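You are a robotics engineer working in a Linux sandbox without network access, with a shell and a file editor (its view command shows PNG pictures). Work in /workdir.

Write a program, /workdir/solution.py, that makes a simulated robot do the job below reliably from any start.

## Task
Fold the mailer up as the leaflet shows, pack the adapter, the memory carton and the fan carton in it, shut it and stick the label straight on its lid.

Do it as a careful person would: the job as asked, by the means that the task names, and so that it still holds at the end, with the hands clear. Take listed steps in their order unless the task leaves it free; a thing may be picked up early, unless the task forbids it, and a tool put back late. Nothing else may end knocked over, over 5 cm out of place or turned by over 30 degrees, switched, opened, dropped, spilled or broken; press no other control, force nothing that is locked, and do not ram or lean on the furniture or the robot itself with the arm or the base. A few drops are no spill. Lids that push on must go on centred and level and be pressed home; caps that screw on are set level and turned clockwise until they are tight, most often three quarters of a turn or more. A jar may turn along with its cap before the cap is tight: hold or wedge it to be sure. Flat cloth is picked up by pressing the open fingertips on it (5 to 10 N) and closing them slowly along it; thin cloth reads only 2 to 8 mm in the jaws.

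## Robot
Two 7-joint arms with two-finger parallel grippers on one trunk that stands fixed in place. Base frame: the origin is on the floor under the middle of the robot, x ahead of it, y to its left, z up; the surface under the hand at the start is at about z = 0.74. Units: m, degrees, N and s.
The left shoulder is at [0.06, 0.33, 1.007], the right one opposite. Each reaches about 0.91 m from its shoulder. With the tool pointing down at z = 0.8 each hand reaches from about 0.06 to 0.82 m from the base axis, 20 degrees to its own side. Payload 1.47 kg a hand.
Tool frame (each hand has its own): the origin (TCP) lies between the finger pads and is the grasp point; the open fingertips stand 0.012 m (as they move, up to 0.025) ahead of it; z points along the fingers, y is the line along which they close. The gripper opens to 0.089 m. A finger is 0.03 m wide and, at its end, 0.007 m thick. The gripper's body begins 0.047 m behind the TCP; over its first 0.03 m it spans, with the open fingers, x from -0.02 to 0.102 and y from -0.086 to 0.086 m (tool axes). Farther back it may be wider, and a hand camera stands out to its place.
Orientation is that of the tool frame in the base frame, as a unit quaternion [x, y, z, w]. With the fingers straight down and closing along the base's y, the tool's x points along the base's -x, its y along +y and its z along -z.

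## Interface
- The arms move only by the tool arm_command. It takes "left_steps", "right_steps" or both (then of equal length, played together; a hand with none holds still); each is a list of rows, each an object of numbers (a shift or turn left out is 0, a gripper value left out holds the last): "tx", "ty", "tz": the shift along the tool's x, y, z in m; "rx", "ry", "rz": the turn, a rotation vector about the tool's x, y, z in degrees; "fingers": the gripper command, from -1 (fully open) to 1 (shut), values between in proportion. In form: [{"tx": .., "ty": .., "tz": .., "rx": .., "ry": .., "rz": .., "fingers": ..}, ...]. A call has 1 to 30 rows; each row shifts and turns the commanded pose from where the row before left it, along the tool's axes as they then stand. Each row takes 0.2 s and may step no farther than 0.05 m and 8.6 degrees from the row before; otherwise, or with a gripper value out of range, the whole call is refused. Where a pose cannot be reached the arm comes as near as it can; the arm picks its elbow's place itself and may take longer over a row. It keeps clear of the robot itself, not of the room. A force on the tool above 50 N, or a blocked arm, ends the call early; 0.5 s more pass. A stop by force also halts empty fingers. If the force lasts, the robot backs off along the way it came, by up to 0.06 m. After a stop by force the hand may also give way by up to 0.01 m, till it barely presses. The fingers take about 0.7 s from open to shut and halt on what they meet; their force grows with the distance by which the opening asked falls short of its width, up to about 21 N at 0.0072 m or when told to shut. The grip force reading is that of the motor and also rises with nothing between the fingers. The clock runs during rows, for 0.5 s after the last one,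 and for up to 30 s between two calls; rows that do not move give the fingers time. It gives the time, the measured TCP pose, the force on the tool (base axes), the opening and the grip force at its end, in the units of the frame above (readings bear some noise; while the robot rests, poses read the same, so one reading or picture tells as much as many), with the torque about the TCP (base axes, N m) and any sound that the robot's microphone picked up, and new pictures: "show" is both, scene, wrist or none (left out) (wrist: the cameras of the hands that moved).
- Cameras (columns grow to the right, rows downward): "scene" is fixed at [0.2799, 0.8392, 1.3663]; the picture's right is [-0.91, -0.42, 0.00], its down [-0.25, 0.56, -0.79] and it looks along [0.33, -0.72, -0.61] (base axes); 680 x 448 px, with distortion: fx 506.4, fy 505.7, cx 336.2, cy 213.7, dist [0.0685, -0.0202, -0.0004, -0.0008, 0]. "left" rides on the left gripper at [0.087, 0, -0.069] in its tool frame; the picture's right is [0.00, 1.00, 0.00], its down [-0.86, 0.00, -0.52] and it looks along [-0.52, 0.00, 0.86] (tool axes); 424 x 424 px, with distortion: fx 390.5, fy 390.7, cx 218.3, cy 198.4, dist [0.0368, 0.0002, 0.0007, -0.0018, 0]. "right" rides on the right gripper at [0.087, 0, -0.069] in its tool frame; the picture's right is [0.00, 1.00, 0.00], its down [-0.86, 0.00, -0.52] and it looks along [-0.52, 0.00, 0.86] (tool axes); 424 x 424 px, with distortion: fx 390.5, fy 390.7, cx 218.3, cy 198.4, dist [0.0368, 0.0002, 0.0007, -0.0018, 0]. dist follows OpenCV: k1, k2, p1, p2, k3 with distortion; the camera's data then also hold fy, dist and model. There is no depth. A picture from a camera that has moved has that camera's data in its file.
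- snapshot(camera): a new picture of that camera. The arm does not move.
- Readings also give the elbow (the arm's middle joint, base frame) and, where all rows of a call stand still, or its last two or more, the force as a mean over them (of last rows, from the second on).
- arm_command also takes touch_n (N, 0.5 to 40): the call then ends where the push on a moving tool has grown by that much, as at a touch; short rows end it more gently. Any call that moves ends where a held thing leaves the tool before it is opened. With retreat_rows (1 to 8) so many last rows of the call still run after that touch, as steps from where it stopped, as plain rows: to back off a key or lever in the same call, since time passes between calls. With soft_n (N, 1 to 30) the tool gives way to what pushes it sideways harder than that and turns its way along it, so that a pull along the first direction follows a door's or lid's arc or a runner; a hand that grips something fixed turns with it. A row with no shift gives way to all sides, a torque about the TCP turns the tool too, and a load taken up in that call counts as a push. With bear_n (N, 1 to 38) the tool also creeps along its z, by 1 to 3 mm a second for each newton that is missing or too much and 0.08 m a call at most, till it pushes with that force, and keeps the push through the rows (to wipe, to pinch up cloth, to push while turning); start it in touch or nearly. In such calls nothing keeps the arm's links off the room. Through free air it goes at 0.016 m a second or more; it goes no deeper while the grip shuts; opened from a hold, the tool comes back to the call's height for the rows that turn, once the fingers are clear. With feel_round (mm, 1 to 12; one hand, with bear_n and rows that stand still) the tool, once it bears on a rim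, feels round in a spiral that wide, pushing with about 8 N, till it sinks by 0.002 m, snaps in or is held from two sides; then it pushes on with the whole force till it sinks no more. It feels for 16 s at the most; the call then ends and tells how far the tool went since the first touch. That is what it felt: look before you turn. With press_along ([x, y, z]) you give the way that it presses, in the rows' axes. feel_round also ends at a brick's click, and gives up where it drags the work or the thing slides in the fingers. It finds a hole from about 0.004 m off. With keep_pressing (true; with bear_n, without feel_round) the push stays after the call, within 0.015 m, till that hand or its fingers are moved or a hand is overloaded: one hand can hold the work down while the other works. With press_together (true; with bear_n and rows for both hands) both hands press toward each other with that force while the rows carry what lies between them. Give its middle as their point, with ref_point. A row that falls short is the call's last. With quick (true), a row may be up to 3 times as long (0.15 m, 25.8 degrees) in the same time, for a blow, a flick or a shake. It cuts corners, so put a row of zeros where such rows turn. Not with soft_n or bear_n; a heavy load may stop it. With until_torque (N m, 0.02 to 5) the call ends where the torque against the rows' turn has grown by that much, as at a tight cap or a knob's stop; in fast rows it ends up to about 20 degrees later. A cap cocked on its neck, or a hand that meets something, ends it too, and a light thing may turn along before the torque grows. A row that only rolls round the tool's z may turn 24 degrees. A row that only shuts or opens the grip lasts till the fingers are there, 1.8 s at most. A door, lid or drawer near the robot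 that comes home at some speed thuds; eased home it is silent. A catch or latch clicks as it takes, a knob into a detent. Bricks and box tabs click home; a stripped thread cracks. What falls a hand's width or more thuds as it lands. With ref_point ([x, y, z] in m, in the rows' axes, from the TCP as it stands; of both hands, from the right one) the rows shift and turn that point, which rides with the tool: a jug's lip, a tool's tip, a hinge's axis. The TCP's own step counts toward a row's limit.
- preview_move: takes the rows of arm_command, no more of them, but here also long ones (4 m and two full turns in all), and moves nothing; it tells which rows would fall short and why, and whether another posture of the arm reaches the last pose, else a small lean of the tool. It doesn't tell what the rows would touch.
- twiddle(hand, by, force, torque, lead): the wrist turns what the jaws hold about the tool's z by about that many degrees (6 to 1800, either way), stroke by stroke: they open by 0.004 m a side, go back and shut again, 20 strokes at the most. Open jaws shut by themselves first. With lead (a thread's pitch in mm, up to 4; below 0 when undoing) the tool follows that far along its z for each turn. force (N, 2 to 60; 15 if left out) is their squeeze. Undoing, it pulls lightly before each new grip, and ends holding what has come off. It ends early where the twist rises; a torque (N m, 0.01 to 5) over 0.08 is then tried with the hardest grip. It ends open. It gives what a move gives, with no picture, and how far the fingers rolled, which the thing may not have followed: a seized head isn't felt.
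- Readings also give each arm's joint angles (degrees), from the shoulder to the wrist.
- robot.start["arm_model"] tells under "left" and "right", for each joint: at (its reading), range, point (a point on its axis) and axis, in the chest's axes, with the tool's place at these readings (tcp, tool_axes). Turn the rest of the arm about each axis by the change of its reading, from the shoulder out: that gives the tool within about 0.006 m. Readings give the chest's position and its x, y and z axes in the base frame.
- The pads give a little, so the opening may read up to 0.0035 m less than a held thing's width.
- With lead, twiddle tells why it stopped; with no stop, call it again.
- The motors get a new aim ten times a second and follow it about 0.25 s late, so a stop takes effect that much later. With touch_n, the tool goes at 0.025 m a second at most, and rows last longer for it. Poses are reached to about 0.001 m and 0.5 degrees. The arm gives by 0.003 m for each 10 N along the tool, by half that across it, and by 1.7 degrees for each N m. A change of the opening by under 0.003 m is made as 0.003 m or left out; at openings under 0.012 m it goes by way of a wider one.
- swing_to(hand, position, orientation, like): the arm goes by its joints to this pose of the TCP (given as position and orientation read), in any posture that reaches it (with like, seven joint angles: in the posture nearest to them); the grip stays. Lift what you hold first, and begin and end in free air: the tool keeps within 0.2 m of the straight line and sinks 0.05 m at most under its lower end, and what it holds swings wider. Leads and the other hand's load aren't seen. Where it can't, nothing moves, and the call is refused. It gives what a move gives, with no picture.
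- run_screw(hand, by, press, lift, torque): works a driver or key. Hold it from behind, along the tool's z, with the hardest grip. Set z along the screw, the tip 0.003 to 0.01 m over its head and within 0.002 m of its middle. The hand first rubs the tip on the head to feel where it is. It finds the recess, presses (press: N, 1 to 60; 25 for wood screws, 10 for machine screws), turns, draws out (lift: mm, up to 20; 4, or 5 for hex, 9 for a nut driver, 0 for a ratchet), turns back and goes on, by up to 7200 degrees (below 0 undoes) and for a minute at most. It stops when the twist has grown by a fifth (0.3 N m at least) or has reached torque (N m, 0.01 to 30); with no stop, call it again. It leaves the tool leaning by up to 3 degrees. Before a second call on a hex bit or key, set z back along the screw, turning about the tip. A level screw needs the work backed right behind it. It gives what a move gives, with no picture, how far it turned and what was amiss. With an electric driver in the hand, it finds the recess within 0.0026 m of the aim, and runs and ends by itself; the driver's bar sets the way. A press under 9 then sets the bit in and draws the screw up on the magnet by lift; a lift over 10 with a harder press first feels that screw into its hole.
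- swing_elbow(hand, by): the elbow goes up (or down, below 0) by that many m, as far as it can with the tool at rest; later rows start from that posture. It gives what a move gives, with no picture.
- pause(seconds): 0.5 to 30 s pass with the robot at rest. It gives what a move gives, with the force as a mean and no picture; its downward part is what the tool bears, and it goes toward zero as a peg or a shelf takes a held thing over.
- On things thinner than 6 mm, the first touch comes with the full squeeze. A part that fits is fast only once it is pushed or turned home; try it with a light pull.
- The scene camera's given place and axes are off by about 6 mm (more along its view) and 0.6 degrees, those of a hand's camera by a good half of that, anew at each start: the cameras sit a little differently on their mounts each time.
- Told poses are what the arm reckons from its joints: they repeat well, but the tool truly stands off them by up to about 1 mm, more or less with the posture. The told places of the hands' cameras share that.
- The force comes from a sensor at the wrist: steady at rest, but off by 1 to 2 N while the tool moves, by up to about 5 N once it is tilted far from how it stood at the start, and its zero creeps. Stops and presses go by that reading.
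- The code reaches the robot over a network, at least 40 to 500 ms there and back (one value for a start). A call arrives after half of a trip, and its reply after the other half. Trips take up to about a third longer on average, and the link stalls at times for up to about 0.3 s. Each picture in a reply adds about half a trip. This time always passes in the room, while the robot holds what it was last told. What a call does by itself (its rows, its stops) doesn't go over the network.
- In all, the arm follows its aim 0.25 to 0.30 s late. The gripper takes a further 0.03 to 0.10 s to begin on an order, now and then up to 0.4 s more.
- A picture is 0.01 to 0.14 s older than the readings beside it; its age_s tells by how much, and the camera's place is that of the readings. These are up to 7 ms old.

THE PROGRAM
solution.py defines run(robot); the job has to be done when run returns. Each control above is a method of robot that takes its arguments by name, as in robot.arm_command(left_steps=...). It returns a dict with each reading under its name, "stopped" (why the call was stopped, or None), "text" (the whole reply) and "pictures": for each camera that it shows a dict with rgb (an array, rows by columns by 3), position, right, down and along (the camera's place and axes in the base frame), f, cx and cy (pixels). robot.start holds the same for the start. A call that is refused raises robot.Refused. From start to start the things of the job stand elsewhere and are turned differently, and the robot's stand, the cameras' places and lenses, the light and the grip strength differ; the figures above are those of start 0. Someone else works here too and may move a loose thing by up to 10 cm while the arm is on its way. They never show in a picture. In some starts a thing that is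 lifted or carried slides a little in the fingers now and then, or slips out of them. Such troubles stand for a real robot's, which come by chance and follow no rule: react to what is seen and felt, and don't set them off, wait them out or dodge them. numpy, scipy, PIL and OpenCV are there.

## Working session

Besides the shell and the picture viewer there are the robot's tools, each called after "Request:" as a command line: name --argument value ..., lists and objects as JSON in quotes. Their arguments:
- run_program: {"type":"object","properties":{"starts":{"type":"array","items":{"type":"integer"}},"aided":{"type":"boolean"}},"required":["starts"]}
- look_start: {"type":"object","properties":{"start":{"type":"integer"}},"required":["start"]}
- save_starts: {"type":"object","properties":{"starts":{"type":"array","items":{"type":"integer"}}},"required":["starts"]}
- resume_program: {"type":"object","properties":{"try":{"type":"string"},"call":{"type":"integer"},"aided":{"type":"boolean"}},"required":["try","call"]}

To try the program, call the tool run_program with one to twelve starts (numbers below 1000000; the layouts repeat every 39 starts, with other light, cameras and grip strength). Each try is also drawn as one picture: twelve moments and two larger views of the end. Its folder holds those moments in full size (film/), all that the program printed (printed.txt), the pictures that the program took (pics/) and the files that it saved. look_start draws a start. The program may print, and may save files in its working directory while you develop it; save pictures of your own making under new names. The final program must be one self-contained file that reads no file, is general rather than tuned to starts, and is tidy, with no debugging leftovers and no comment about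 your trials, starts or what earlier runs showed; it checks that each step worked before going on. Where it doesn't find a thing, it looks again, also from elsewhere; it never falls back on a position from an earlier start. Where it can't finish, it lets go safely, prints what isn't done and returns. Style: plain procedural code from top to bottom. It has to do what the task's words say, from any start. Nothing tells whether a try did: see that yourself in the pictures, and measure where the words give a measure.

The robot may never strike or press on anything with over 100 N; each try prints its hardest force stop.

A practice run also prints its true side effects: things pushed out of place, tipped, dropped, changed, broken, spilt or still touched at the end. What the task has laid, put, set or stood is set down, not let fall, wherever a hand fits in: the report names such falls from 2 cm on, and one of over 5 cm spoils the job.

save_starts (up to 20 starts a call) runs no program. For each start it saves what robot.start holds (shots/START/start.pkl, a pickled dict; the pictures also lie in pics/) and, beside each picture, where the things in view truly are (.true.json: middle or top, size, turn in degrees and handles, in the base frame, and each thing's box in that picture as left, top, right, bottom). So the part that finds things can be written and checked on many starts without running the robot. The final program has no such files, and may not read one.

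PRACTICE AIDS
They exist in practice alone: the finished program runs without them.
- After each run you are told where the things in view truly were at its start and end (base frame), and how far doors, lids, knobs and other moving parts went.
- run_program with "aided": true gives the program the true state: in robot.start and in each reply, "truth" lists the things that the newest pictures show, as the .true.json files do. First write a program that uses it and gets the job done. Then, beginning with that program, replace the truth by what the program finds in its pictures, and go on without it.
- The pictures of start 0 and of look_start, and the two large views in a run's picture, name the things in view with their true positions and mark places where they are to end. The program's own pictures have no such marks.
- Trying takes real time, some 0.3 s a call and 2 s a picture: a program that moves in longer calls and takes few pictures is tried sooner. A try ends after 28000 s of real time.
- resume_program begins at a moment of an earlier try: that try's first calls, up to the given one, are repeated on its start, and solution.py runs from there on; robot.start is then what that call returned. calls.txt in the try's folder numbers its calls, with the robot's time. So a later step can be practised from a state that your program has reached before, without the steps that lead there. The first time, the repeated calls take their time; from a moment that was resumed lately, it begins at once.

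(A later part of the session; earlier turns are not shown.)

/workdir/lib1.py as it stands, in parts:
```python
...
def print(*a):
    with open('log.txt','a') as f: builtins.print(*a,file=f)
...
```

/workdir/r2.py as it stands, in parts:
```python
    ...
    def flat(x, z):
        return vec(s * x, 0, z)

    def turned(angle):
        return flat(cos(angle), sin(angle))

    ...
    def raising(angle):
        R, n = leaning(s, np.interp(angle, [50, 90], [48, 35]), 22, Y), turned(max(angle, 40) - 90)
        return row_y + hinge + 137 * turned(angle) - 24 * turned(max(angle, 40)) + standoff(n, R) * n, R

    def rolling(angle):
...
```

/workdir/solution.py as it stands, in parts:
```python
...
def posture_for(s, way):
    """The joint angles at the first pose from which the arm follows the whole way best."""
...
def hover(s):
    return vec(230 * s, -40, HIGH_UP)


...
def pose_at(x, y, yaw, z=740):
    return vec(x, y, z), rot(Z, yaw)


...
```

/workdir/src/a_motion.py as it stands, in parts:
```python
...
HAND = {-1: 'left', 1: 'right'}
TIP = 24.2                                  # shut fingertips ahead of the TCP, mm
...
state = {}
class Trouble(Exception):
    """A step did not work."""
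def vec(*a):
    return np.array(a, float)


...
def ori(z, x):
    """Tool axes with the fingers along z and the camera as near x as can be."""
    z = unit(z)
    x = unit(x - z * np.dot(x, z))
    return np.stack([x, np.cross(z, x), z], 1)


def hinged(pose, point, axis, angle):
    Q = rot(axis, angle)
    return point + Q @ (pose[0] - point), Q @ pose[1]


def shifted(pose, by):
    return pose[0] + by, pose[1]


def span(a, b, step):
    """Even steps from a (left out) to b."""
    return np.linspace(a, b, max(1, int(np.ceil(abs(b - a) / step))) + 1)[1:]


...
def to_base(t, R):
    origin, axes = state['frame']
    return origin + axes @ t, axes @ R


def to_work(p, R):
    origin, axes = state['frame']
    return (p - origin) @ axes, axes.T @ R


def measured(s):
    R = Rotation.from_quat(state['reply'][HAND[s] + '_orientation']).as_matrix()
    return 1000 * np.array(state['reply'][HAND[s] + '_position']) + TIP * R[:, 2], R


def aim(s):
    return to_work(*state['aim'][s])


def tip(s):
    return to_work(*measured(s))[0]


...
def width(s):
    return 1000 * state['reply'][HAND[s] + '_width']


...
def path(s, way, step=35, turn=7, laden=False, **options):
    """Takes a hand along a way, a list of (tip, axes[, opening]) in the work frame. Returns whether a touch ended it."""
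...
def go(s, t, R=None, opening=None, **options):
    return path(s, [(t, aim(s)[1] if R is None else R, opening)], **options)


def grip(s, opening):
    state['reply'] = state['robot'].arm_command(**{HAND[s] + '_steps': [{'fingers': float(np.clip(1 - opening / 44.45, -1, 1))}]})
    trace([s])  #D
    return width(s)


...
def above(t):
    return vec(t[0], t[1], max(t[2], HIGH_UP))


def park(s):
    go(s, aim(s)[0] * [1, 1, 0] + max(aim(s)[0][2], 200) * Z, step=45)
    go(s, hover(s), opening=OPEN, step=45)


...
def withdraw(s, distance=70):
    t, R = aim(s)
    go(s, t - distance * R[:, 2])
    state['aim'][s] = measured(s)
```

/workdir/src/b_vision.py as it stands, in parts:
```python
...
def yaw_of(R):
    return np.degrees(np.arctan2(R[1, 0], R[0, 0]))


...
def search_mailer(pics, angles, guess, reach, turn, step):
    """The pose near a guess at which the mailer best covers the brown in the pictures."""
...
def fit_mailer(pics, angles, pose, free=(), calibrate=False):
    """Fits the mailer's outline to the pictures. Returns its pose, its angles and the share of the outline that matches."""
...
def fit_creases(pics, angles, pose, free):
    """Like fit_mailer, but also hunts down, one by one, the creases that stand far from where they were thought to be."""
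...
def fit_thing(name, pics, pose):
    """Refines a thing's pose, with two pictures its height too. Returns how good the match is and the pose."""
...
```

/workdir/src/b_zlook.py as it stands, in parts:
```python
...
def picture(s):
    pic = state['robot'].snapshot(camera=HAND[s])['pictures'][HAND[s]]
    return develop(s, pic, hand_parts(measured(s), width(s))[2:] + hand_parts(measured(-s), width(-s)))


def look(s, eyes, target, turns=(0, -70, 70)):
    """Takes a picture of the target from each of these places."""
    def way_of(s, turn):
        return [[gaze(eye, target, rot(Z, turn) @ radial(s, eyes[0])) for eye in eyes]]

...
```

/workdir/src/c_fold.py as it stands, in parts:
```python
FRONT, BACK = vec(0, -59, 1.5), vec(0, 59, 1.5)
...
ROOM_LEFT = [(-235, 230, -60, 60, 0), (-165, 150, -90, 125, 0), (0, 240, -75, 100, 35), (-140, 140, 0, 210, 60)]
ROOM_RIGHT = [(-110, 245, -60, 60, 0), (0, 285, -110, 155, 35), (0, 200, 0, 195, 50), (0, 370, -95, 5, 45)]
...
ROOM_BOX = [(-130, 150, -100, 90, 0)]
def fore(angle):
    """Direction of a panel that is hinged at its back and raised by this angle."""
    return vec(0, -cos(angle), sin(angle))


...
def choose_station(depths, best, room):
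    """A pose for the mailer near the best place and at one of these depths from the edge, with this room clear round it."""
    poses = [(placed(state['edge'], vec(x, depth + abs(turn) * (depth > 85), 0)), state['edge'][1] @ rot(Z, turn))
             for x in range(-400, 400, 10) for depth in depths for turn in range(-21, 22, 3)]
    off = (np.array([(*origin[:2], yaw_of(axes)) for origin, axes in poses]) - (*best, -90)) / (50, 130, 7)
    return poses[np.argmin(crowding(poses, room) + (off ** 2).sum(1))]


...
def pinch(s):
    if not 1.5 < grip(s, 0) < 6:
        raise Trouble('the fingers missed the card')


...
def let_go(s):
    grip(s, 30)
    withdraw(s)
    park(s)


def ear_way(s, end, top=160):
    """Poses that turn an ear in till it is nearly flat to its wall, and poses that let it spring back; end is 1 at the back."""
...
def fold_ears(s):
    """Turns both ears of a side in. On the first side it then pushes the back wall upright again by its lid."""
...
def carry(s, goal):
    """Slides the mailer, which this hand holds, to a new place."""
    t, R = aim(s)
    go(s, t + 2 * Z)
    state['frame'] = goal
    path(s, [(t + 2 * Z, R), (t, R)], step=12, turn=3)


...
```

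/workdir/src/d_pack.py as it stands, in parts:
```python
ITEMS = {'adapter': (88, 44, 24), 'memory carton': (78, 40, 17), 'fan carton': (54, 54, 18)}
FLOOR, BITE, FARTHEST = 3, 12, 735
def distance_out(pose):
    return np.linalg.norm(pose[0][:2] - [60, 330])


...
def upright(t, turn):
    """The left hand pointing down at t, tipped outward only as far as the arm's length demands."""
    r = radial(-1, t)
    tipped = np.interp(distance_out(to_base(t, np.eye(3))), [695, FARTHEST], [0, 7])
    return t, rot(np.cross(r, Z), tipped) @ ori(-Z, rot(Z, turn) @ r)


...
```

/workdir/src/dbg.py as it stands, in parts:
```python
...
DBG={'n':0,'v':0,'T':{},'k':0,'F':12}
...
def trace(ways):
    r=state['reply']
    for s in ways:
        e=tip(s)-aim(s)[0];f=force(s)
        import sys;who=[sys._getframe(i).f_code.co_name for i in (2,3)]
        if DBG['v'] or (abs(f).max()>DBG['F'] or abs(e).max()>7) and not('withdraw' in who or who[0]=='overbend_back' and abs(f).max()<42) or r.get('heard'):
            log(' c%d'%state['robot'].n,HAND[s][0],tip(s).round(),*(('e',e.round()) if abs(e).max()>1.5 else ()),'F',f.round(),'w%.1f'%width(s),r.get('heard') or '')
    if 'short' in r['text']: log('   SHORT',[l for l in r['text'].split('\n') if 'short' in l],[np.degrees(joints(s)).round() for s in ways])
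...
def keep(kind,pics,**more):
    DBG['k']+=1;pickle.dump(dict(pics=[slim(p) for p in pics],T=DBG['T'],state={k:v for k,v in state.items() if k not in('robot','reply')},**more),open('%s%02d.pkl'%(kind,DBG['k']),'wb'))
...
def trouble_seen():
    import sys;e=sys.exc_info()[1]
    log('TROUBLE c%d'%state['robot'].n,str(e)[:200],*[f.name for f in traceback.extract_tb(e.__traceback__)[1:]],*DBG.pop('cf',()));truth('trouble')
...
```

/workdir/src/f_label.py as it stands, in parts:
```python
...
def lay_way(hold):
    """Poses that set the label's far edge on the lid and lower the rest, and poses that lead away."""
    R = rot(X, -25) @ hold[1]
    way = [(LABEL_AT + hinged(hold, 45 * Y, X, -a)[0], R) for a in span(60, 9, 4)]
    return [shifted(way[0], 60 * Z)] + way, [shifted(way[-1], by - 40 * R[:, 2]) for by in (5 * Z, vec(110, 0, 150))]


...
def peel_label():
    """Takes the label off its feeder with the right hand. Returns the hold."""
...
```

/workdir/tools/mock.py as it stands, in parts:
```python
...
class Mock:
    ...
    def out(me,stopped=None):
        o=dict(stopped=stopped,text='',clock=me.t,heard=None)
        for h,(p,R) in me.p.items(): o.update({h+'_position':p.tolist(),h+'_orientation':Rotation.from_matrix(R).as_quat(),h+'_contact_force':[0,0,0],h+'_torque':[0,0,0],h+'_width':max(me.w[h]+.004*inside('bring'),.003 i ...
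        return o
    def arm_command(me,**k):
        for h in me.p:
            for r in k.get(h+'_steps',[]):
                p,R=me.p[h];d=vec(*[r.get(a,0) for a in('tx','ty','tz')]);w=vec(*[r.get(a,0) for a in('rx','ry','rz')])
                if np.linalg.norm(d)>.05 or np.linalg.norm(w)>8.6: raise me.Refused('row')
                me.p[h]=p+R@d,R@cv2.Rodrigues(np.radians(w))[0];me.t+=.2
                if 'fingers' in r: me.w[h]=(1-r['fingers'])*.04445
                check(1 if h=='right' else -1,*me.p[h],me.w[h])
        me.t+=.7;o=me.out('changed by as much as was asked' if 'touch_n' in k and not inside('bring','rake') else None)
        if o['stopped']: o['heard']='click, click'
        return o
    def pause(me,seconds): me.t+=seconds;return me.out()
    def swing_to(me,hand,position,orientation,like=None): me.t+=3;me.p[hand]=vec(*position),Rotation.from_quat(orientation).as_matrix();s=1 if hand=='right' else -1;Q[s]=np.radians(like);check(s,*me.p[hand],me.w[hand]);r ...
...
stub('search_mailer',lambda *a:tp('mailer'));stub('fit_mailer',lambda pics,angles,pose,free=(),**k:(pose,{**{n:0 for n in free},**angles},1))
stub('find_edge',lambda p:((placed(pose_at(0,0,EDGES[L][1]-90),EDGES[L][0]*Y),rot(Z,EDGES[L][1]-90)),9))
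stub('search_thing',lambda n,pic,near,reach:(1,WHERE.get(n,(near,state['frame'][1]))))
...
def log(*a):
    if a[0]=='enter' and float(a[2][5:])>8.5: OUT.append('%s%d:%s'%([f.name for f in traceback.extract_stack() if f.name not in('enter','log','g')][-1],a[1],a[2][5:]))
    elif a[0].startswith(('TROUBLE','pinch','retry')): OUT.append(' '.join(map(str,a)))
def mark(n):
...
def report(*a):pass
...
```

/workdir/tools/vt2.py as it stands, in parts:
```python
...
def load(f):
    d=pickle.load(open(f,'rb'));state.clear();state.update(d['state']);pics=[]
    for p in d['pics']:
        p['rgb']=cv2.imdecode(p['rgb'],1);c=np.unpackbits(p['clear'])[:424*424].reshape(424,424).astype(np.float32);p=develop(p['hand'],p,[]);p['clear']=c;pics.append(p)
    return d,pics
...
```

```bash
cd /workdir && ./ed <<'E'
@b_zlook
def locate(*free): ... def unclaimed(
=>
def locate(*free, hands=(-1, 1)):
    """Finds the mailer anew from both sides, with the angles of these creases. A wing's angle shows only from above."""
    for eye in (vec(290, -10, 430), vec(210, -90, 520)):
        pose, angles, pics = state['frame'], state['angles'], []
        for s in hands:
            overhead = [vec(80 * s, -110, 430)] if ('wing', s) in free or len(hands) < 2 else []
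            pics += look(s, overhead + [eye * [s, 1, 1]], vec(0, 25, 55), [0])
        if fit_mailer(pics, angles, pose, free)[2] < 0.7:
            pose = search_mailer(pics, angles, pose, (130, 130), 48, 10)
        found = fit_creases(pics, angles, pose, free)
        report(pics, *found, free)  #D
        if found[2] > 0.8:
            state['frame'], state['angles'] = found[:2]
            return
    raise Trouble('the mailer was not found')


def check_creases(least):
    """Finds the mailer anew and checks that these creases stand at these angles or more."""
    locate(*least)
    if any(state['angles'][name] < angle for name, angle in least.items()):
        raise Trouble('the card has sprung back')


def confirm(s, **angles):
    """Checks through the camera of this idle hand that the mailer is where it should be; these creases may have turned."""
    pic = picture(s)
    pose, _, share = fit_mailer([pic], {**state['angles'], **angles}, state['frame'], angles)
    t, R = to_work(*pose)
    DBG.setdefault('cf', []).append('%.1f/%.1f/%.0f' % (np.linalg.norm(t), yaw_of(R), 100 * share))  #D
    if share < 0.85 or np.linalg.norm(t) > 4: keep('c', [pic], free=angles)  #D
    if share < 0.45 or np.linalg.norm(t) > 7 or abs(yaw_of(R)) > 3.5:
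        raise Trouble('the mailer has moved')


def unclaimed(
@b_zlook
        if score > 0.55:
            spot
=>
        if score > 0.55 and (abs(to_work(*pose)[0][:2]) > (90, 60)).any():
            spot
@b_zlook
            pics = look(s, [eye(0.25, 130, 250), eye(0.25, 0, 260)], eye(0, 0, 0))
=>
            high = 250 if abs(eye(0.25, 0, 0)[0]) > 240 or not state['angles'] else 400
            pics = look(s, [eye(0.25, 130, high), eye(0.25, 0, high + 10)], eye(0, 0, 0))
@d_pack
    score, pose = fit_thing(name, pics, max(guesses, key=lambda guess: guess[0])[1])
=>
    score, pose = max((fit_thing(name, pics, pose) for _, pose in guesses), key=lambda fit: fit[0])
@d_pack
    order = state.setdefault( ... len(state['packed']) == 2
=>
    if 'order' not in state:
        state['order'] = list(ITEMS)[::-1 if distance_out(state['things']['adapter']) > FARTHEST else 1]
    name, last = state['order'][len(state['packed'])], len(state['packed']) == 2
@c_fold
def hold_front(s, rest, low=33): ... path(s, [at(a) for a in span(rest, 90, 4)])
=>
def hold_front(s, low):
    """Pinches the front wall this far from its crease and stands it upright."""
    def at(angle):
        return vec(43 * s, 0, 0) + FRONT + low * fore(angle), ori(-fore(angle) - 0.55 * s * X, s * X)

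    rest = min(90, max(state['angles']['front'] + 6, 66))
    t, R = at(rest)
    way = [(t - 70 * R[:, 2], R), (t, R)]
    enter(s, way + [at(90)], 44)
    confirm(-s)
    path(s, way)
    pinch(s)
    path(s, [at(a) for a in span(rest, 90, 4)])
@c_fold
np.interp(angle, [0, 60], [46, 36])
=>
np.interp(angle, [0, 60], [41, 36])
@c_fold
    t = t + (55 if end > 0 else 14) * end * Y
=>
    t = t + ([-8 * s, 57, 0] if end > 0 else -14 * Y)
@c_fold
    for end in (1, -1):
        sweep, back ... if behind:
=>
    for end, ear in ((1, ('back ear', s)), (-1, ('front ear', s))):
        if state['angles'].get(ear, 0) < 75:
            sweep, back = ear_way(s, end)
            path(s, sweep[:2])
            if path(s, sweep[2:], touch_n=20):
                raise Trouble('an ear has caught on the fingers')
            pause(3)
            path(s, back[:-1])
            path(s, back[-1:])
            state['angles'][ear] = 90
    if behind:
@c_fold
    hinge, row_y, tipped = flat(93.2, 1.5), -20 * Y, 12.5
=>
    hinge, row_y, tipped = flat(93.2, 1.5), -20 * Y, 14
@c_fold
    far = flat(-pivot, 0) ... path(s, up)
=>
    held = aim(-s)
    start, R = raising(first)
    lead_in = [(start + flat(38, 130), R), (start + flat(38, 4), R), (start + flat(25, 0), R), (start, R)]
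    up = [raising(a) for a in span(first, 90, 4)]
    over = [rolling(a) for a in span(0, 180, 5)]
    enter(s, lead_in + up + over, 0)
    go(s, *lead_in[1])
    go(-s, *hinged(held, flat(-pivot, 0), Y, -s * tipped), turn=3)
    path(s, lead_in[2:], step=15)
    go(-s, *held, turn=3)
    if np.linalg.norm(tip(-s) - held[0]) > 4:
        raise Trouble('the side wall has caught on the fingers')
    path(s, up)
@c_fold
def roll_side(s, pivot):
=>
def roll_side(s, pivot, first):
@c_fold
    for _ in range(5):
        if grip(s, 0) < 11:
=>
    for _ in range(5):
        if 4 < grip(s, 0) < 11:
            DBG['cf'].append('w%.1f' % width(s))  #D
@c_fold
    hold_front(-s, state['angles']['front']) ... END
=>
    hold_front(-s, 33)
    if state['angles'].get(('outer', s), 0) < 78:
        carry(-s, choose_station(range(90, 200, 10), (490, -50 * s), ROOM_LEFT if s < 0 else ROOM_RIGHT))
        confirm(s, front=90, back=92)
        fold_ears(s)
        roll_side(s, *((160, 31) if s < 0 else (95, 20)))
        state['angles'].update({name: 90 for name in ('front', 'back', ('outer', s), ('top', s), ('inner', s))}, lid=0)
    if s > 0:
        carry(-s, choose_station(range(90, 200, 10), (500, 20), ROOM_BOX))
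    let_go(-s)
    check_creases({('outer', s): 78, ('top', s): 45, 'lid': -20})
@d_pack
hold_front(1, 90, 43)
=>
hold_front(1, 43)
@e_lid
hold_front(-s, 90, 43)
=>
hold_front(-s, 43)
@f_label
    way, away = lay_way(peel_label()) ... path(1, way, step=8)
=>
    way, away = lay_way(peel_label())
    try:
        confirm(-1)
    except Trouble:
        locate(hands=[-1])
    go(1, *way[0], step=20, laden=True)
    path(1, way, step=8)
@g_run
def free_hands(): ... STEPS = [
=>
TRIES = 4


def free_hands():
    """Sets down what is held, lets go and raises both hands."""
    for s in sorted(HAND, key=lambda s: -tip(s)[2]):
        state['aim'][s] = measured(s)
        with suppress(Trouble, state['robot'].Refused):
            if tip(s)[2] < 250:
                if state['reply'][HAND[s] + '_grasp_force'] > 5 and 36 < width(s) < 58:
                    go(s, vec(*tip(s)[:2], 5), touch_n=5)
                grip(s, width(s) + 10)
                withdraw(s)
                park(s)


def attempt(step, *arguments):
    """Does a step. After trouble it frees the hands, looks for the mailer again and tries anew."""
    for tried in range(TRIES):
        try:
            if tried and step is not survey:
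                locate('front', 'back')
            return step(*arguments)
        except (Trouble, state['robot'].Refused):
            trouble_seen()  #D
            free_hands()
            if tried == TRIES - 1:
                raise


STEPS = [
@a_motion
    p, R = to_base(*via) ... trace([s])  #D
=>
    try:
        swing(s, via, q)
    except state['robot'].Refused:
        log('refused', state['robot'].n)  #D
        go(s, aim(s)[0] + [80 * s, 0, 100])
        swing(s, shifted(via, [80 * s, 0, 100]), q)
        go(s, *via)
@a_motion
def enter(s, way
=>
def swing(s, pose, q):
    p, R = to_base(*pose)
    state['reply'] = state['robot'].swing_to(hand=HAND[s], position=((p - TIP * R[:, 2]) / 1000).tolist(),
                                             orientation=Rotation.from_matrix(R).as_quat().tolist(), like=np.degrees(q).tolist())
    state['aim'][s] = measured(s) if state['reply']['stopped'] else (p, R)
    trace([s])  #D


def enter(s, way
E
sed -i "s/^stub('find_edge'/stub('fit_creases',lambda pics,angles,pose,free:(pose,{**{n:0 for n in free},**angles},1))\nstub('find_edge'/; s/\.003 if 'label' not in/.008 if inside('roll_side') else .003 if 'label' not in/" tools/mock.py; ./mk r1.py; ./mockall -s
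```

```text
Stopped: an ear has caught on the fingers. Not done: fold the left side; fold the right side; pack the first item; pack the second item; pack the third item; bend the lids left side; bend the lids right side; shut the lid; stick the label on.
0 C(475,58,-89) TROUBLE c197 an ear has caught on the fingers fold_side fold_ears 0.0/0.0/100 0.0/0.0/100 0.0/0.0/100 0.0/0.0/100 0.0/0.0/100
Stopped: an ear has caught on the fingers. Not done: fold the left side; fold the right side; pack the first item; pack the second item; pack the third item; bend the lids left side; bend the lids right side; shut the lid; stick the label on.
1 C(458,-42,-99) TROUBLE c197 an ear has caught on the fingers fold_side fold_ears 0.0/-0.0/100 0.0/-0.0/100 0.0/-0.0/100 0.0/-0.0/100 0.0/-0.0/100 crease_walls:ik1=0
Stopped: an ear has caught on the fingers. Not done: fold the left side; fold the right side; pack the first item; pack the second item; pack the third item; bend the lids left side; bend the lids right side; shut the lid; stick the label on.
2 C(494,-6,-91) TROUBLE c197 an ear has caught on the fingers fold_side fold_ears 0.0/-0.0/100 0.0/0.0/100 0.0/0.0/100 0.0/0.0/100 0.0/0.0/100
Stopped: an ear has caught on the fingers. Not done: fold the left side; fold the right side; pack the first item; pack the second item; pack the third item; bend the lids left side; bend the lids right side; shut the lid; stick the label on.
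3 C(524,-25,-90) TROUBLE c197 an ear has caught on the fingers fold_side fold_ears 0.0/0.0/100 0.0/0.0/100 0.0/0.0/100 0.0/0.0/100 0.0/0.0/100
Stopped: a place is out of reach. Not done: fold the left side; fold the right side; pack the first item; pack the second item; pack the third item; bend the lids left side; bend the lids right side; shut the lid; stick the label on.
4 C(425,195,-91) TROUBLE c184 a place is out of reach fold_side hold_front enter 0.0/0.0/100 0.0/0.0/100 0.0/0.0/100 look:arms=21 press:hand/feeder=1
Stopped: an ear has caught on the fingers. Not done: fold the left side; fold the right side; pack the first item; pack the second item; pack the third item; bend the lids left side; bend the lids right side; shut the lid; stick the label on.
5 C(493,0,-90) TROUBLE c197 an ear has caught on the fingers fold_side fold_ears 0.0/0.0/100 0.0/0.0/100 0.0/0.0/100 0.0/0.0/100 0.0/0.0/100
Stopped: an ear has caught on the fingers. Not done: fold the left side; fold the right side; pack the first item; pack the second item; pack the third item; bend the lids left side; bend the lids right side; shut the lid; stick the label on.
6 C(489,56,-89) TROUBLE c197 an ear has caught on the fingers fold_side fold_ears 0.0/-0.0/100 0.0/-0.0/100 0.0/-0.0/100 0.0/-0.0/100 0.0/-0.0/100
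Stopped: an ear has caught on the fingers. Not done: fold the left side; fold the right side; pack the first item; pack the second item; pack the third item; bend the lids left side; bend the lids right side; shut the lid; stick the label on.
7 C(560,40,-90) TROUBLE c197 an ear has caught on the fingers fold_side fold_ears 0.0/0.0/100 0.0/0.0/100 0.0/0.0/100 0.0/0.0/100 0.0/0.0/100
Stopped: an ear has caught on the fingers. Not done: fold the left side; fold the right side; pack the first item; pack the second item; pack the third item; bend the lids left side; bend the lids right side; shut the lid; stick the label on.
8 C(514,120,-88) TROUBLE c197 an ear has caught on the fingers fold_side fold_ears 0.0/0.0/100 0.0/-0.0/100 0.0/0.0/100 0.0/0.0/100 0.0/0.0/100
Stopped: an ear has caught on the fingers. Not done: fold the left side; fold the right side; pack the first item; pack the second item; pack the third item; bend the lids left side; bend the lids right side; shut the lid; stick the label on.
9 C(499,59,-89) TROUBLE c197 an ear has caught on the fingers fold_side fold_ears 0.0/-0.0/100 0.0/0.0/100 0.0/0.0/100 0.0/0.0/100 0.0/0.0/100
Stopped: an ear has caught on the fingers. Not done: fold the left side; fold the right side; pack the first item; pack the second item; pack the third item; bend the lids left side; bend the lids right side; shut the lid; stick the label on.
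10 C(484,-103,-92) TROUBLE c197 an ear has caught on the fingers fold_side fold_ears 0.0/0.0/100 0.0/0.0/100 0.0/0.0/100 0.0/0.0/100 0.0/0.0/100 fold_ears:hand/item=9
Stopped: an ear has caught on the fingers. Not done: fold the left side; fold the right side; pack the first item; pack the second item; pack the third item; bend the lids left side; bend the lids right side; shut the lid; stick the label on.
11 C(486,32,-91) TROUBLE c197 an ear has caught on the fingers fold_side fold_ears 0.0/0.0/100 0.0/0.0/100 0.0/0.0/100 0.0/0.0/100 0.0/0.0/100
Stopped: an ear has caught on the fingers. Not done: fold the left side; fold the right side; pack the first item; pack the second item; pack the third item; bend the lids left side; bend the lids right side; shut the lid; stick the label on.
12 C(498,176,-88) TROUBLE c197 an ear has caught on the fingers fold_side fold_ears 0.0/0.0/100 0.0/-0.0/100 0.0/0.0/100 0.0/0.0/100 0.0/0.0/100
Stopped: an ear has caught on the fingers. Not done: fold the left side; fold the right side; pack the first item; pack the second item; pack the third item; bend the lids left side; bend the lids right side; shut the lid; stick the label on.
13 C(481,48,-91) TROUBLE c197 an ear has caught on the fingers fold_side fold_ears 0.0/0.0/100 0.0/0.0/100 0.0/0.0/100 0.0/0.0/100 0.0/0.0/100
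Stopped: an ear has caught on the fingers. Not done: fold the left side; fold the right side; pack the first item; pack the second item; pack the third item; bend the lids left side; bend the lids right side; shut the lid; stick the label on.
14 C(506,-1,-89) TROUBLE c197 an ear has caught on the fingers fold_side fold_ears 0.0/0.0/100 0.0/0.0/100 0.0/0.0/100 0.0/0.0/100 0.0/0.0/100
Stopped: an ear has caught on the fingers. Not done: fold the left side; fold the right side; pack the first item; pack the second item; pack the third item; bend the lids left side; bend the lids right side; shut the lid; stick the label on.
15 C(478,202,-87) TROUBLE c197 an ear has caught on the fingers fold_side fold_ears 0.0/0.0/100 0.0/-0.0/100 0.0/-0.0/100 0.0/-0.0/100 0.0/-0.0/100
Stopped: an ear has caught on the fingers. Not done: fold the left side; fold the right side; pack the first item; pack the second item; pack the third item; bend the lids left side; bend the lids right side; shut the lid; stick the label on.
16 C(549,-188,-92) TROUBLE c197 an ear has caught on the fingers fold_side fold_ears 0.0/0.0/100 0.0/-0.0/100 0.0/-0.0/100 0.0/-0.0/100 0.0/-0.0/100
Stopped: an ear has caught on the fingers. Not done: fold the left side; fold the right side; pack the first item; pack the second item; pack the third item; bend the lids left side; bend the lids right side; shut the lid; stick the label on.
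17 C(510,213,-81) TROUBLE c197 an ear has caught on the fingers fold_side fold_ears 0.0/-0.0/100 0.0/-0.0/100 0.0/-0.0/100 0.0/-0.0/100 0.0/-0.0/100 look:arms=-5
Stopped: an ear has caught on the fingers. Not done: fold the left side; fold the right side; pack the first item; pack the second item; pack the third item; bend the lids left side; bend the lids right side; shut the lid; stick the label on.
18 C(489,4,-89) TROUBLE c197 an ear has caught on the fingers fold_side fold_ears 0.0/0.0/100 0.0/-0.0/100 0.0/-0.0/100 0.0/-0.0/100 0.0/-0.0/100
Stopped: an ear has caught on the fingers. Not done: fold the left side; fold the right side; pack the first item; pack the second item; pack the third item; bend the lids left side; bend the lids right side; shut the lid; stick the label on.
19 C(507,147,-88) TROUBLE c197 an ear has caught on the fingers fold_side fold_ears 0.0/0.0/100 0.0/0.0/100 0.0/0.0/100 0.0/0.0/100 0.0/0.0/100
Stopped: an ear has caught on the fingers. Not done: fold the left side; fold the right side; pack the first item; pack the second item; pack the third item; bend the lids left side; bend the lids right side; shut the lid; stick the label on.
20 C(541,117,-89) TROUBLE c197 an ear has caught on the fingers fold_side fold_ears 0.0/0.0/100 0.0/0.0/100 0.0/0.0/100 0.0/0.0/100 0.0/0.0/100 press:hand/feeder=3
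Stopped: an ear has caught on the fingers. Not done: fold the left side; fold the right side; pack the first item; pack the second item; pack the third item; bend the lids left side; bend the lids right side; shut the lid; stick the label on.
21 C(564,110,-92) TROUBLE c197 an ear has caught on the fingers fold_side fold_ears 0.0/-0.0/100 0.0/0.0/100 0.0/-0.0/100 0.0/-0.0/100 0.0/-0.0/100
Stopped: an ear has caught on the fingers. Not done: fold the left side; fold the right side; pack the first item; pack the second item; pack the third item; bend the lids left side; bend the lids right side; shut the lid; stick the label on.
22 C(450,55,-92) TROUBLE c197 an ear has caught on the fingers fold_side fold_ears 0.0/-0.0/100 0.0/0.0/100 0.0/-0.0/100 0.0/-0.0/100 0.0/0.0/100
Stopped: an ear has caught on the fingers. Not done: fold the left side; fold the right side; pack the first item; pack the second item; pack the third item; bend the lids left side; bend the lids right side; shut the lid; stick the label on.
23 C(489,8,-91) TROUBLE c197 an ear has caught on the fingers fold_side fold_ears 0.0/0.0/100 0.0/-0.0/100 0.0/-0.0/100 0.0/-0.0/100 0.0/-0.0/100
Stopped: an ear has caught on the fingers. Not done: fold the left side; fold the right side; pack the first item; pack the second item; pack the third item; bend the lids left side; bend the lids right side; shut the lid; stick the label on.
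24 C(488,-171,-91) TROUBLE c197 an ear has caught on the fingers fold_side fold_ears 0.0/-0.0/100 0.0/-0.0/100 0.0/-0.0/100 0.0/-0.0/100 0.0/-0.0/100
Stopped: an ear has caught on the fingers. Not done: fold the left side; fold the right side; pack the first item; pack the second item; pack the third item; bend the lids left side; bend the lids right side; shut the lid; stick the label on.
25 C(512,49,-88) TROUBLE c197 an ear has caught on the fingers fold_side fold_ears 0.0/0.0/100 0.0/0.0/100 0.0/0.0/100 0.0/0.0/100 0.0/0.0/100
Stopped: an ear has caught on the fingers. Not done: fold the left side; fold the right side; pack the first item; pack the second item; pack the third item; bend the lids left side; bend the lids right side; shut the lid; stick the label on.
26 C(494,-42,-90) TROUBLE c197 an ear has caught on the fingers fold_side fold_ears 0.0/-0.0/100 0.0/0.0/100 0.0/0.0/100 0.0/0.0/100 0.0/0.0/100 free_hands:ik-1=0
Stopped: an ear has caught on the fingers. Not done: fold the left side; fold the right side; pack the first item; pack the second item; pack the third item; bend the lids left side; bend the lids right side; shut the lid; stick the label on.
27 C(503,76,-90) TROUBLE c197 an ear has caught on the fingers fold_side fold_ears 0.0/0.0/100 0.0/0.0/100 0.0/0.0/100 0.0/0.0/100 0.0/0.0/100
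Stopped: an ear has caught on the fingers. Not done: fold the left side; fold the right side; pack the first item; pack the second item; pack the third item; bend the lids left side; bend the lids right side; shut the lid; stick the label on.
28 C(425,-103,-84) TROUBLE c197 an ear has caught on the fingers fold_side fold_ears 0.0/0.0/100 0.0/-0.0/100 0.0/-0.0/100 0.0/-0.0/100 0.0/-0.0/100 free_hands:ik-1=0
Stopped: an ear has caught on the fingers. Not done: fold the left side; fold the right side; pack the first item; pack the second item; pack the third item; bend the lids left side; bend the lids right side; shut the lid; stick the label on.
29 C(505,-39,-91) TROUBLE c197 an ear has caught on the fingers fold_side fold_ears 0.0/0.0/100 0.0/0.0/100 0.0/0.0/100 0.0/0.0/100 0.0/0.0/100 free_hands:ik-1=0
Stopped: an ear has caught on the fingers. Not done: fold the left side; fold the right side; pack the first item; pack the second item; pack the third item; bend the lids left side; bend the lids right side; shut the lid; stick the label on.
30 C(544,156,-88) TROUBLE c197 an ear has caught on the fingers fold_side fold_ears 0.0/0.0/100 0.0/0.0/100 0.0/0.0/100 0.0/0.0/100 0.0/0.0/100
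Stopped: an ear has caught on the fingers. Not done: fold the left side; fold the right side; pack the first item; pack the second item; pack the third item; bend the lids left side; bend the lids right side; shut the lid; stick the label on.
31 C(502,-123,-90) TROUBLE c197 an ear has caught on the fingers fold_side fold_ears 0.0/0.0/100 0.0/0.0/100 0.0/0.0/100 0.0/0.0/100 0.0/0.0/100
Stopped: an ear has caught on the fingers. Not done: fold the left side; fold the right side; pack the first item; pack the second item; pack the third item; bend the lids left side; bend the lids right side; shut the lid; stick the label on.
32 C(554,109,-92) TROUBLE c197 an ear has caught on the fingers fold_side fold_ears 0.0/0.0/100 0.0/-0.0/100 0.0/0.0/100 0.0/0.0/100 0.0/-0.0/100 fold_ears:hand/item=8
Stopped: an ear has caught on the fingers. Not done: fold the left side; fold the right side; pack the first item; pack the second item; pack the third item; bend the lids left side; bend the lids right side; shut the lid; stick the label on.
33 C(489,-10,-90) TROUBLE c197 an ear has caught on the fingers fold_side fold_ears 0.0/0.0/100 0.0/0.0/100 0.0/0.0/100 0.0/0.0/100 0.0/0.0/100
Stopped: an ear has caught on the fingers. Not done: fold the left side; fold the right side; pack the first item; pack the second item; pack the third item; bend the lids left side; bend the lids right side; shut the lid; stick the label on.
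34 C(456,90,-91) TROUBLE c197 an ear has caught on the fingers fold_side fold_ears 0.0/0.0/100 0.0/-0.0/100 0.0/-0.0/100 0.0/-0.0/100 0.0/-0.0/100
Stopped: an ear has caught on the fingers. Not done: fold the left side; fold the right side; pack the first item; pack the second item; pack the third item; bend the lids left side; bend the lids right side; shut the lid; stick the label on.
35 C(451,9,-92) TROUBLE c197 an ear has caught on the fingers fold_side fold_ears 0.0/0.0/100 0.0/-0.0/100 0.0/-0.0/100 0.0/-0.0/100 0.0/-0.0/100 free_hands:ik-1=0
Stopped: an ear has caught on the fingers. Not done: fold the left side; fold the right side; pack the first item; pack the second item; pack the third item; bend the lids left side; bend the lids right side; shut the lid; stick the label on.
36 C(427,-46,-87) TROUBLE c197 an ear has caught on the fingers fold_side fold_ears 0.0/-0.0/100 0.0/-0.0/100 0.0/-0.0/100 0.0/-0.0/100 0.0/-0.0/100
Stopped: an ear has caught on the fingers. Not done: fold the left side; fold the right side; pack the first item; pack the second item; pack the third item; bend the lids left side; bend the lids right side; shut the lid; stick the label on.
37 C(491,-44,-90) TROUBLE c197 an ear has caught on the fingers fold_side fold_ears 0.0/-0.0/100 0.0/0.0/100 0.0/0.0/100 0.0/0.0/100 0.0/0.0/100 free_hands:ik-1=0
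Stopped: an ear has caught on the fingers. Not done: fold the left side; fold the right side; pack the first item; pack the second item; pack the third item; bend the lids left side; bend the lids right side; shut the lid; stick the label on.
38 C(493,34,-90) TROUBLE c197 an ear has caught on the fingers fold_side fold_ears 0.0/-0.0/100 0.0/0.0/100 0.0/0.0/100 0.0/0.0/100 0.0/0.0/100 press:hand/feeder=-1
```

```bash
cd /workdir && sed -i "s/if 'touch_n' in k and not inside('bring','rake')/if 'touch_n' in k and not inside('bring','rake','fold_ears')/; s/OUT.append(' '.join(map(str,a)))/OUT.append(' '.join(map(str,a[:6])))/" tools/mock.py; cat mockall; cat > /tmp/t.py <<'E'
exec(open('solution.py').read())
s=1
def at(angle,cam,k): return vec(43 * s, 0, 0) + FRONT + 33 * fore(angle), ori(-fore(angle) - k * s * X, cam*s * X)
for f in [(425,195,-91),(478,202,-87),(510,213,-81),(490,0,-90),(425,-103,-84),(427,-46,-87),(488,-171,-91)]:
  state['frame']=pose_at(*f)
  for rest in (58,66,):
    t,R=at(rest,1,.55);way=[(hover(s),R),(t-70*R[:,2],R),(t,R),at(90,1,.55)]
    c,q=posture_for(s,way);print(f,rest,'%.1f'%c,None if q is None else np.degrees(q).round(),[('%.1f'%posture_for(s,[w])[0]) for w in way],np.degrees(posture_for(s,[way[2]])[1]).round())
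E
python3 /tmp/t.py
```

```text
#!/bin/bash
cd /workdir; export OMP_NUM_THREADS=1 OPENBLAS_NUM_THREADS=1
python3 tools/mock.py "$@" $(seq 0 19) > /tmp/m1.txt 2>&1 & python3 tools/mock.py "$@" $(seq 20 38) > /tmp/m2.txt 2>&1; wait; cat /tmp/m1.txt /tmp/m2.txt | sed "s/Trouble('a place is out of reach')/REACH/;s/'//g;s/:[0-9]\{3,4\}\([],]\)/\1/g" | grep -v '^The mailer'| sed 's/hold ([-0-9, ]*) [0-6]\.. *$//' | awk 'NF>1'
(425, 195, -91) 58 5.4 [ 60. -18. -14. 122. 172. -34. -48.] ['0.8', '1.4', '1.2', '1.0'] [  29.   26.   29.  126. -126.   20. -105.]
(425, 195, -91) 66 inf None ['0.4', '2.9', '2.9', '1.0'] [  26.   28.   28.  123. -118.   10. -113.]
(478, 202, -87) 58 7.0 [ 21. -26.  14. 143.  37.  25.  87.] ['0.2', '2.5', '2.3', '1.1'] [  20.   32.   31.  118. -131.   15. -113.]
(478, 202, -87) 66 4.9 [ 65. -26. -29. 139.   1.  30. 114.] ['0.0', '3.6', '3.6', '1.1'] [ 32.  33.  33. 126.  51. -21.  80.]
(510, 213, -81) 58 4.1 [ 69. -17. -36. 134.  15.  22.  91.] ['-0.0', '2.7', '3.4', '1.4'] [ 55.  34.  -7. 128. -18. -25. 142.]
(510, 213, -81) 66 2.7 [ 68. -14. -37. 126.  20.  34.  91.] ['-0.1', '3.1', '4.2', '1.4'] [  53.   37.  -17.  111.  -83.  -22. -153.]
(490, 0, -90) 58 1.9 [-23. -42.  18. 148.  56.  57.  49.] ['0.7', '2.7', '2.2', '0.3'] [ 53.  10. -13. 143. 159.  15. -35.]
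(490, 0, -90) 66 2.7 [  4. -35.  -4. 144.  34.  53.  68.] ['0.4', '2.2', '1.5', '0.3'] [ 70.  11. -28. 142. 128.  14.   2.]
(425, -103, -84) 58 11.3 [  64.  -44.  -62.  119.  172.  -56. -101.] ['0.6', '7.1', '1.3', '0.2'] [ 26.  -8.   0. 166. 133.  24. -28.]
(425, -103, -84) 66 3.5 [-21. -35.  -4. 140.  36.  73.  43.] ['0.4', '3.5', '1.2', '0.2'] [ 17.  -8.  10. 164. 112.  22.  -2.]
(427, -46, -87) 58 10.1 [ 60. -43. -50. 126. 172. -49. -89.] ['1.2', '3.6', '1.7', '0.1'] [ 34.  -3.   4. 159. 157.  19. -38.]
(427, -46, -87) 66 3.4 [-15. -43.   0. 147.  38.  68.  54.] ['0.7', '2.9', '1.3', '0.1'] [ 36.  -2.   3. 156. 134.  14. -11.]
(488, -171, -91) 58 2.8 [-28. -30.  -5. 139.  42.  67.  34.] ['0.2', '2.6', '0.7', '0.1'] [ 13.  -3.  -1. 161. 123.  26. -24.]
(488, -171, -91) 66 1.7 [-19. -26. -11. 134.  34.  69.  44.] ['0.1', '1.8', '0.5', '0.1'] [ 14.  -3.  -1. 159. 103.  23.  -1.]
```

```bash
cd /workdir && ./ed <<'E'
@c_fold
def hold_front(s, low): ... path(s, [at(a) for a in span(rest, 90, 4)])
=>
def front_way(s, low, first):
    def at(angle):
        return vec(43 * s, 0, 0) + FRONT + low * fore(angle), ori(-fore(angle) - 0.55 * s * X, s * X)

    t, R = at(first)
    return [(hover(s), R)], [(t - 70 * R[:, 2], R), (t, R)], [at(a) for a in span(first, 90, 4)]


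def hold_front(s, low):
    """Pinches the front wall this far from its crease and stands it upright."""
    _, down, up = front_way(*easiest([(s, low, min(90, state['angles']['front'] + more)) for more in (4, 9, 14)], front_way, 1.5))
    enter(s, down + up, 44)
    confirm(-s)
    path(s, down)
    pinch(s)
    path(s, up)
@a_motion
def easiest(choices, way_of): ... []))[0])
=>
def easiest(choices, way_of, handicap=0):
    """The choice, a hand and further arguments of way_of, whose way that arm follows best; later ones bear a handicap."""
    return choices[np.argmin([posture_for(choice[0], sum(way_of(*choice), []))[0] + k * handicap for k, choice in enumerate(choices)])]
E
./mk r1.py; ./mockall | grep -v ^Stopped | cut -c1-200
```

```text
1 crease_walls:ik1=0 roll_side:hand/feeder=-0
3 rake rake-1:8.6 rake
4 look:arms=21 press:hand/feeder=1 roll_side:hand/feeder=1
7 rake-1:8.7 rake stick_label:arms=12
10 fold_ears:hand/item=9
16 rake
17 look:arms=-5
20 press:hand/feeder=3 roll_side:hand/feeder=9
22 roll_side:hand/item=11 fold_side:arms=23
24 roll_side:hand/item=8 roll_side:arm/feeder=1 roll_side:hand/feeder=-2
26 roll_side:hand/feeder=-0
31 stick_label:arms=-32
32 fold_ears:hand/item=8
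33 roll_side:hand/feeder=6
34 roll_side:hand/feeder=4
38 press:hand/feeder=-1 roll_side:hand/feeder=7
```

```bash
cd /workdir && ./ed <<'E'
@c_fold
    lead_in = [(start + flat(38, 130), R), ... (start, R)]
=>
    beside = vec(243 * s, *start[1:])
    lead_in = [(beside + 130 * Z, R), (beside + 4 * Z, R), (start + flat(20, 0), R), (start, R)]
@c_fold
(95, 20)))
=>
(95, 21)))
E
./mk r1.py; cat > /tmp/t.py <<'E'
import pickle,numpy as np
C=pickle.load(open('/tmp/cloud.pkl','rb'))
for k in C:
  if k[0]=='roll_side':
    P=np.vstack(C[k]);P=P[(P[:,0]>150)&(P[:,2]-k[1]<77)];print(k,len(P))
    for y in range(-140,160,25):
        Q=P[(P[:,1]>=y)&(P[:,1]<y+25)]
        if len(Q): print(y,Q[Q[:,0].argmax()].round(),end='; ')
E
python3 tools/mock.py -c -s 1 24 26 5 | cut -c1-250; python3 /tmp/t.py
```

```text
The mailer is folded, packed, shut and labelled.
1 C(458,-42,-99) F(458,-42,-99) F(498,22,-90) crease_walls:ik1=0 roll_side:hand/feeder=2
The mailer is folded, packed, shut and labelled.
24 C(488,-171,-91) F(498,-172,-91) F(500,-71,-91) roll_side:hand/item=8 roll_side:arm/feeder=8 roll_side:hand/feeder=5
The mailer is folded, packed, shut and labelled.
26 C(494,-42,-90) F(484,-41,-90) F(501,18,-90) roll_side:hand/feeder=2
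The mailer is folded, packed, shut and labelled.
5 C(493,0,-90) F(493,30,-90) F(503,20,-90)
('roll_side', 55) 68
-65 [357. -63. 129.]; ('roll_side', 0) 9460
-115 [ 337. -103.   74.]; -90 [391. -89.  77.]; -65 [384. -54.  65.]; -40 [389. -27.  70.]; -15 [342. -11.  62.]; 10 [340.  20.  77.]; 
```

```bash
cd /workdir && ./ed <<'E'
@c_fold
(beside + 4 * Z, R)
=>
(beside + 9 * Z, R)
@c_fold
(0, 370, -95, 5, 45)
=>
(0, 385, -100, 15, 45)
E
./mk r1.py; python3 tools/mock.py -s 1 4 24 26 34 38 31| grep -v ^The | cut -c1-250
```

```text
1 C(458,-42,-99) F(458,-42,-99) F(498,22,-90) crease_walls:ik1=0 roll_side:hand/feeder=4
4 C(425,195,-91) F(474,204,-91) F(491,116,-91) look:arms=21 press:hand/feeder=1 roll_side:hand/feeder=7
24 C(488,-171,-91) F(498,-172,-91) F(500,-71,-91) roll_side:hand/item=8
26 C(494,-42,-90) F(484,-41,-90) F(501,18,-90) roll_side:hand/feeder=2
34 C(456,90,-91) F(494,113,-91) F(502,24,-91) roll_side:hand/feeder=10
38 C(493,34,-90) F(493,34,-90) F(503,24,-90) press:hand/feeder=-1
31 C(502,-123,-90) F(502,-123,-90) F(510,-44,-90) stick_label:arms=-32
```

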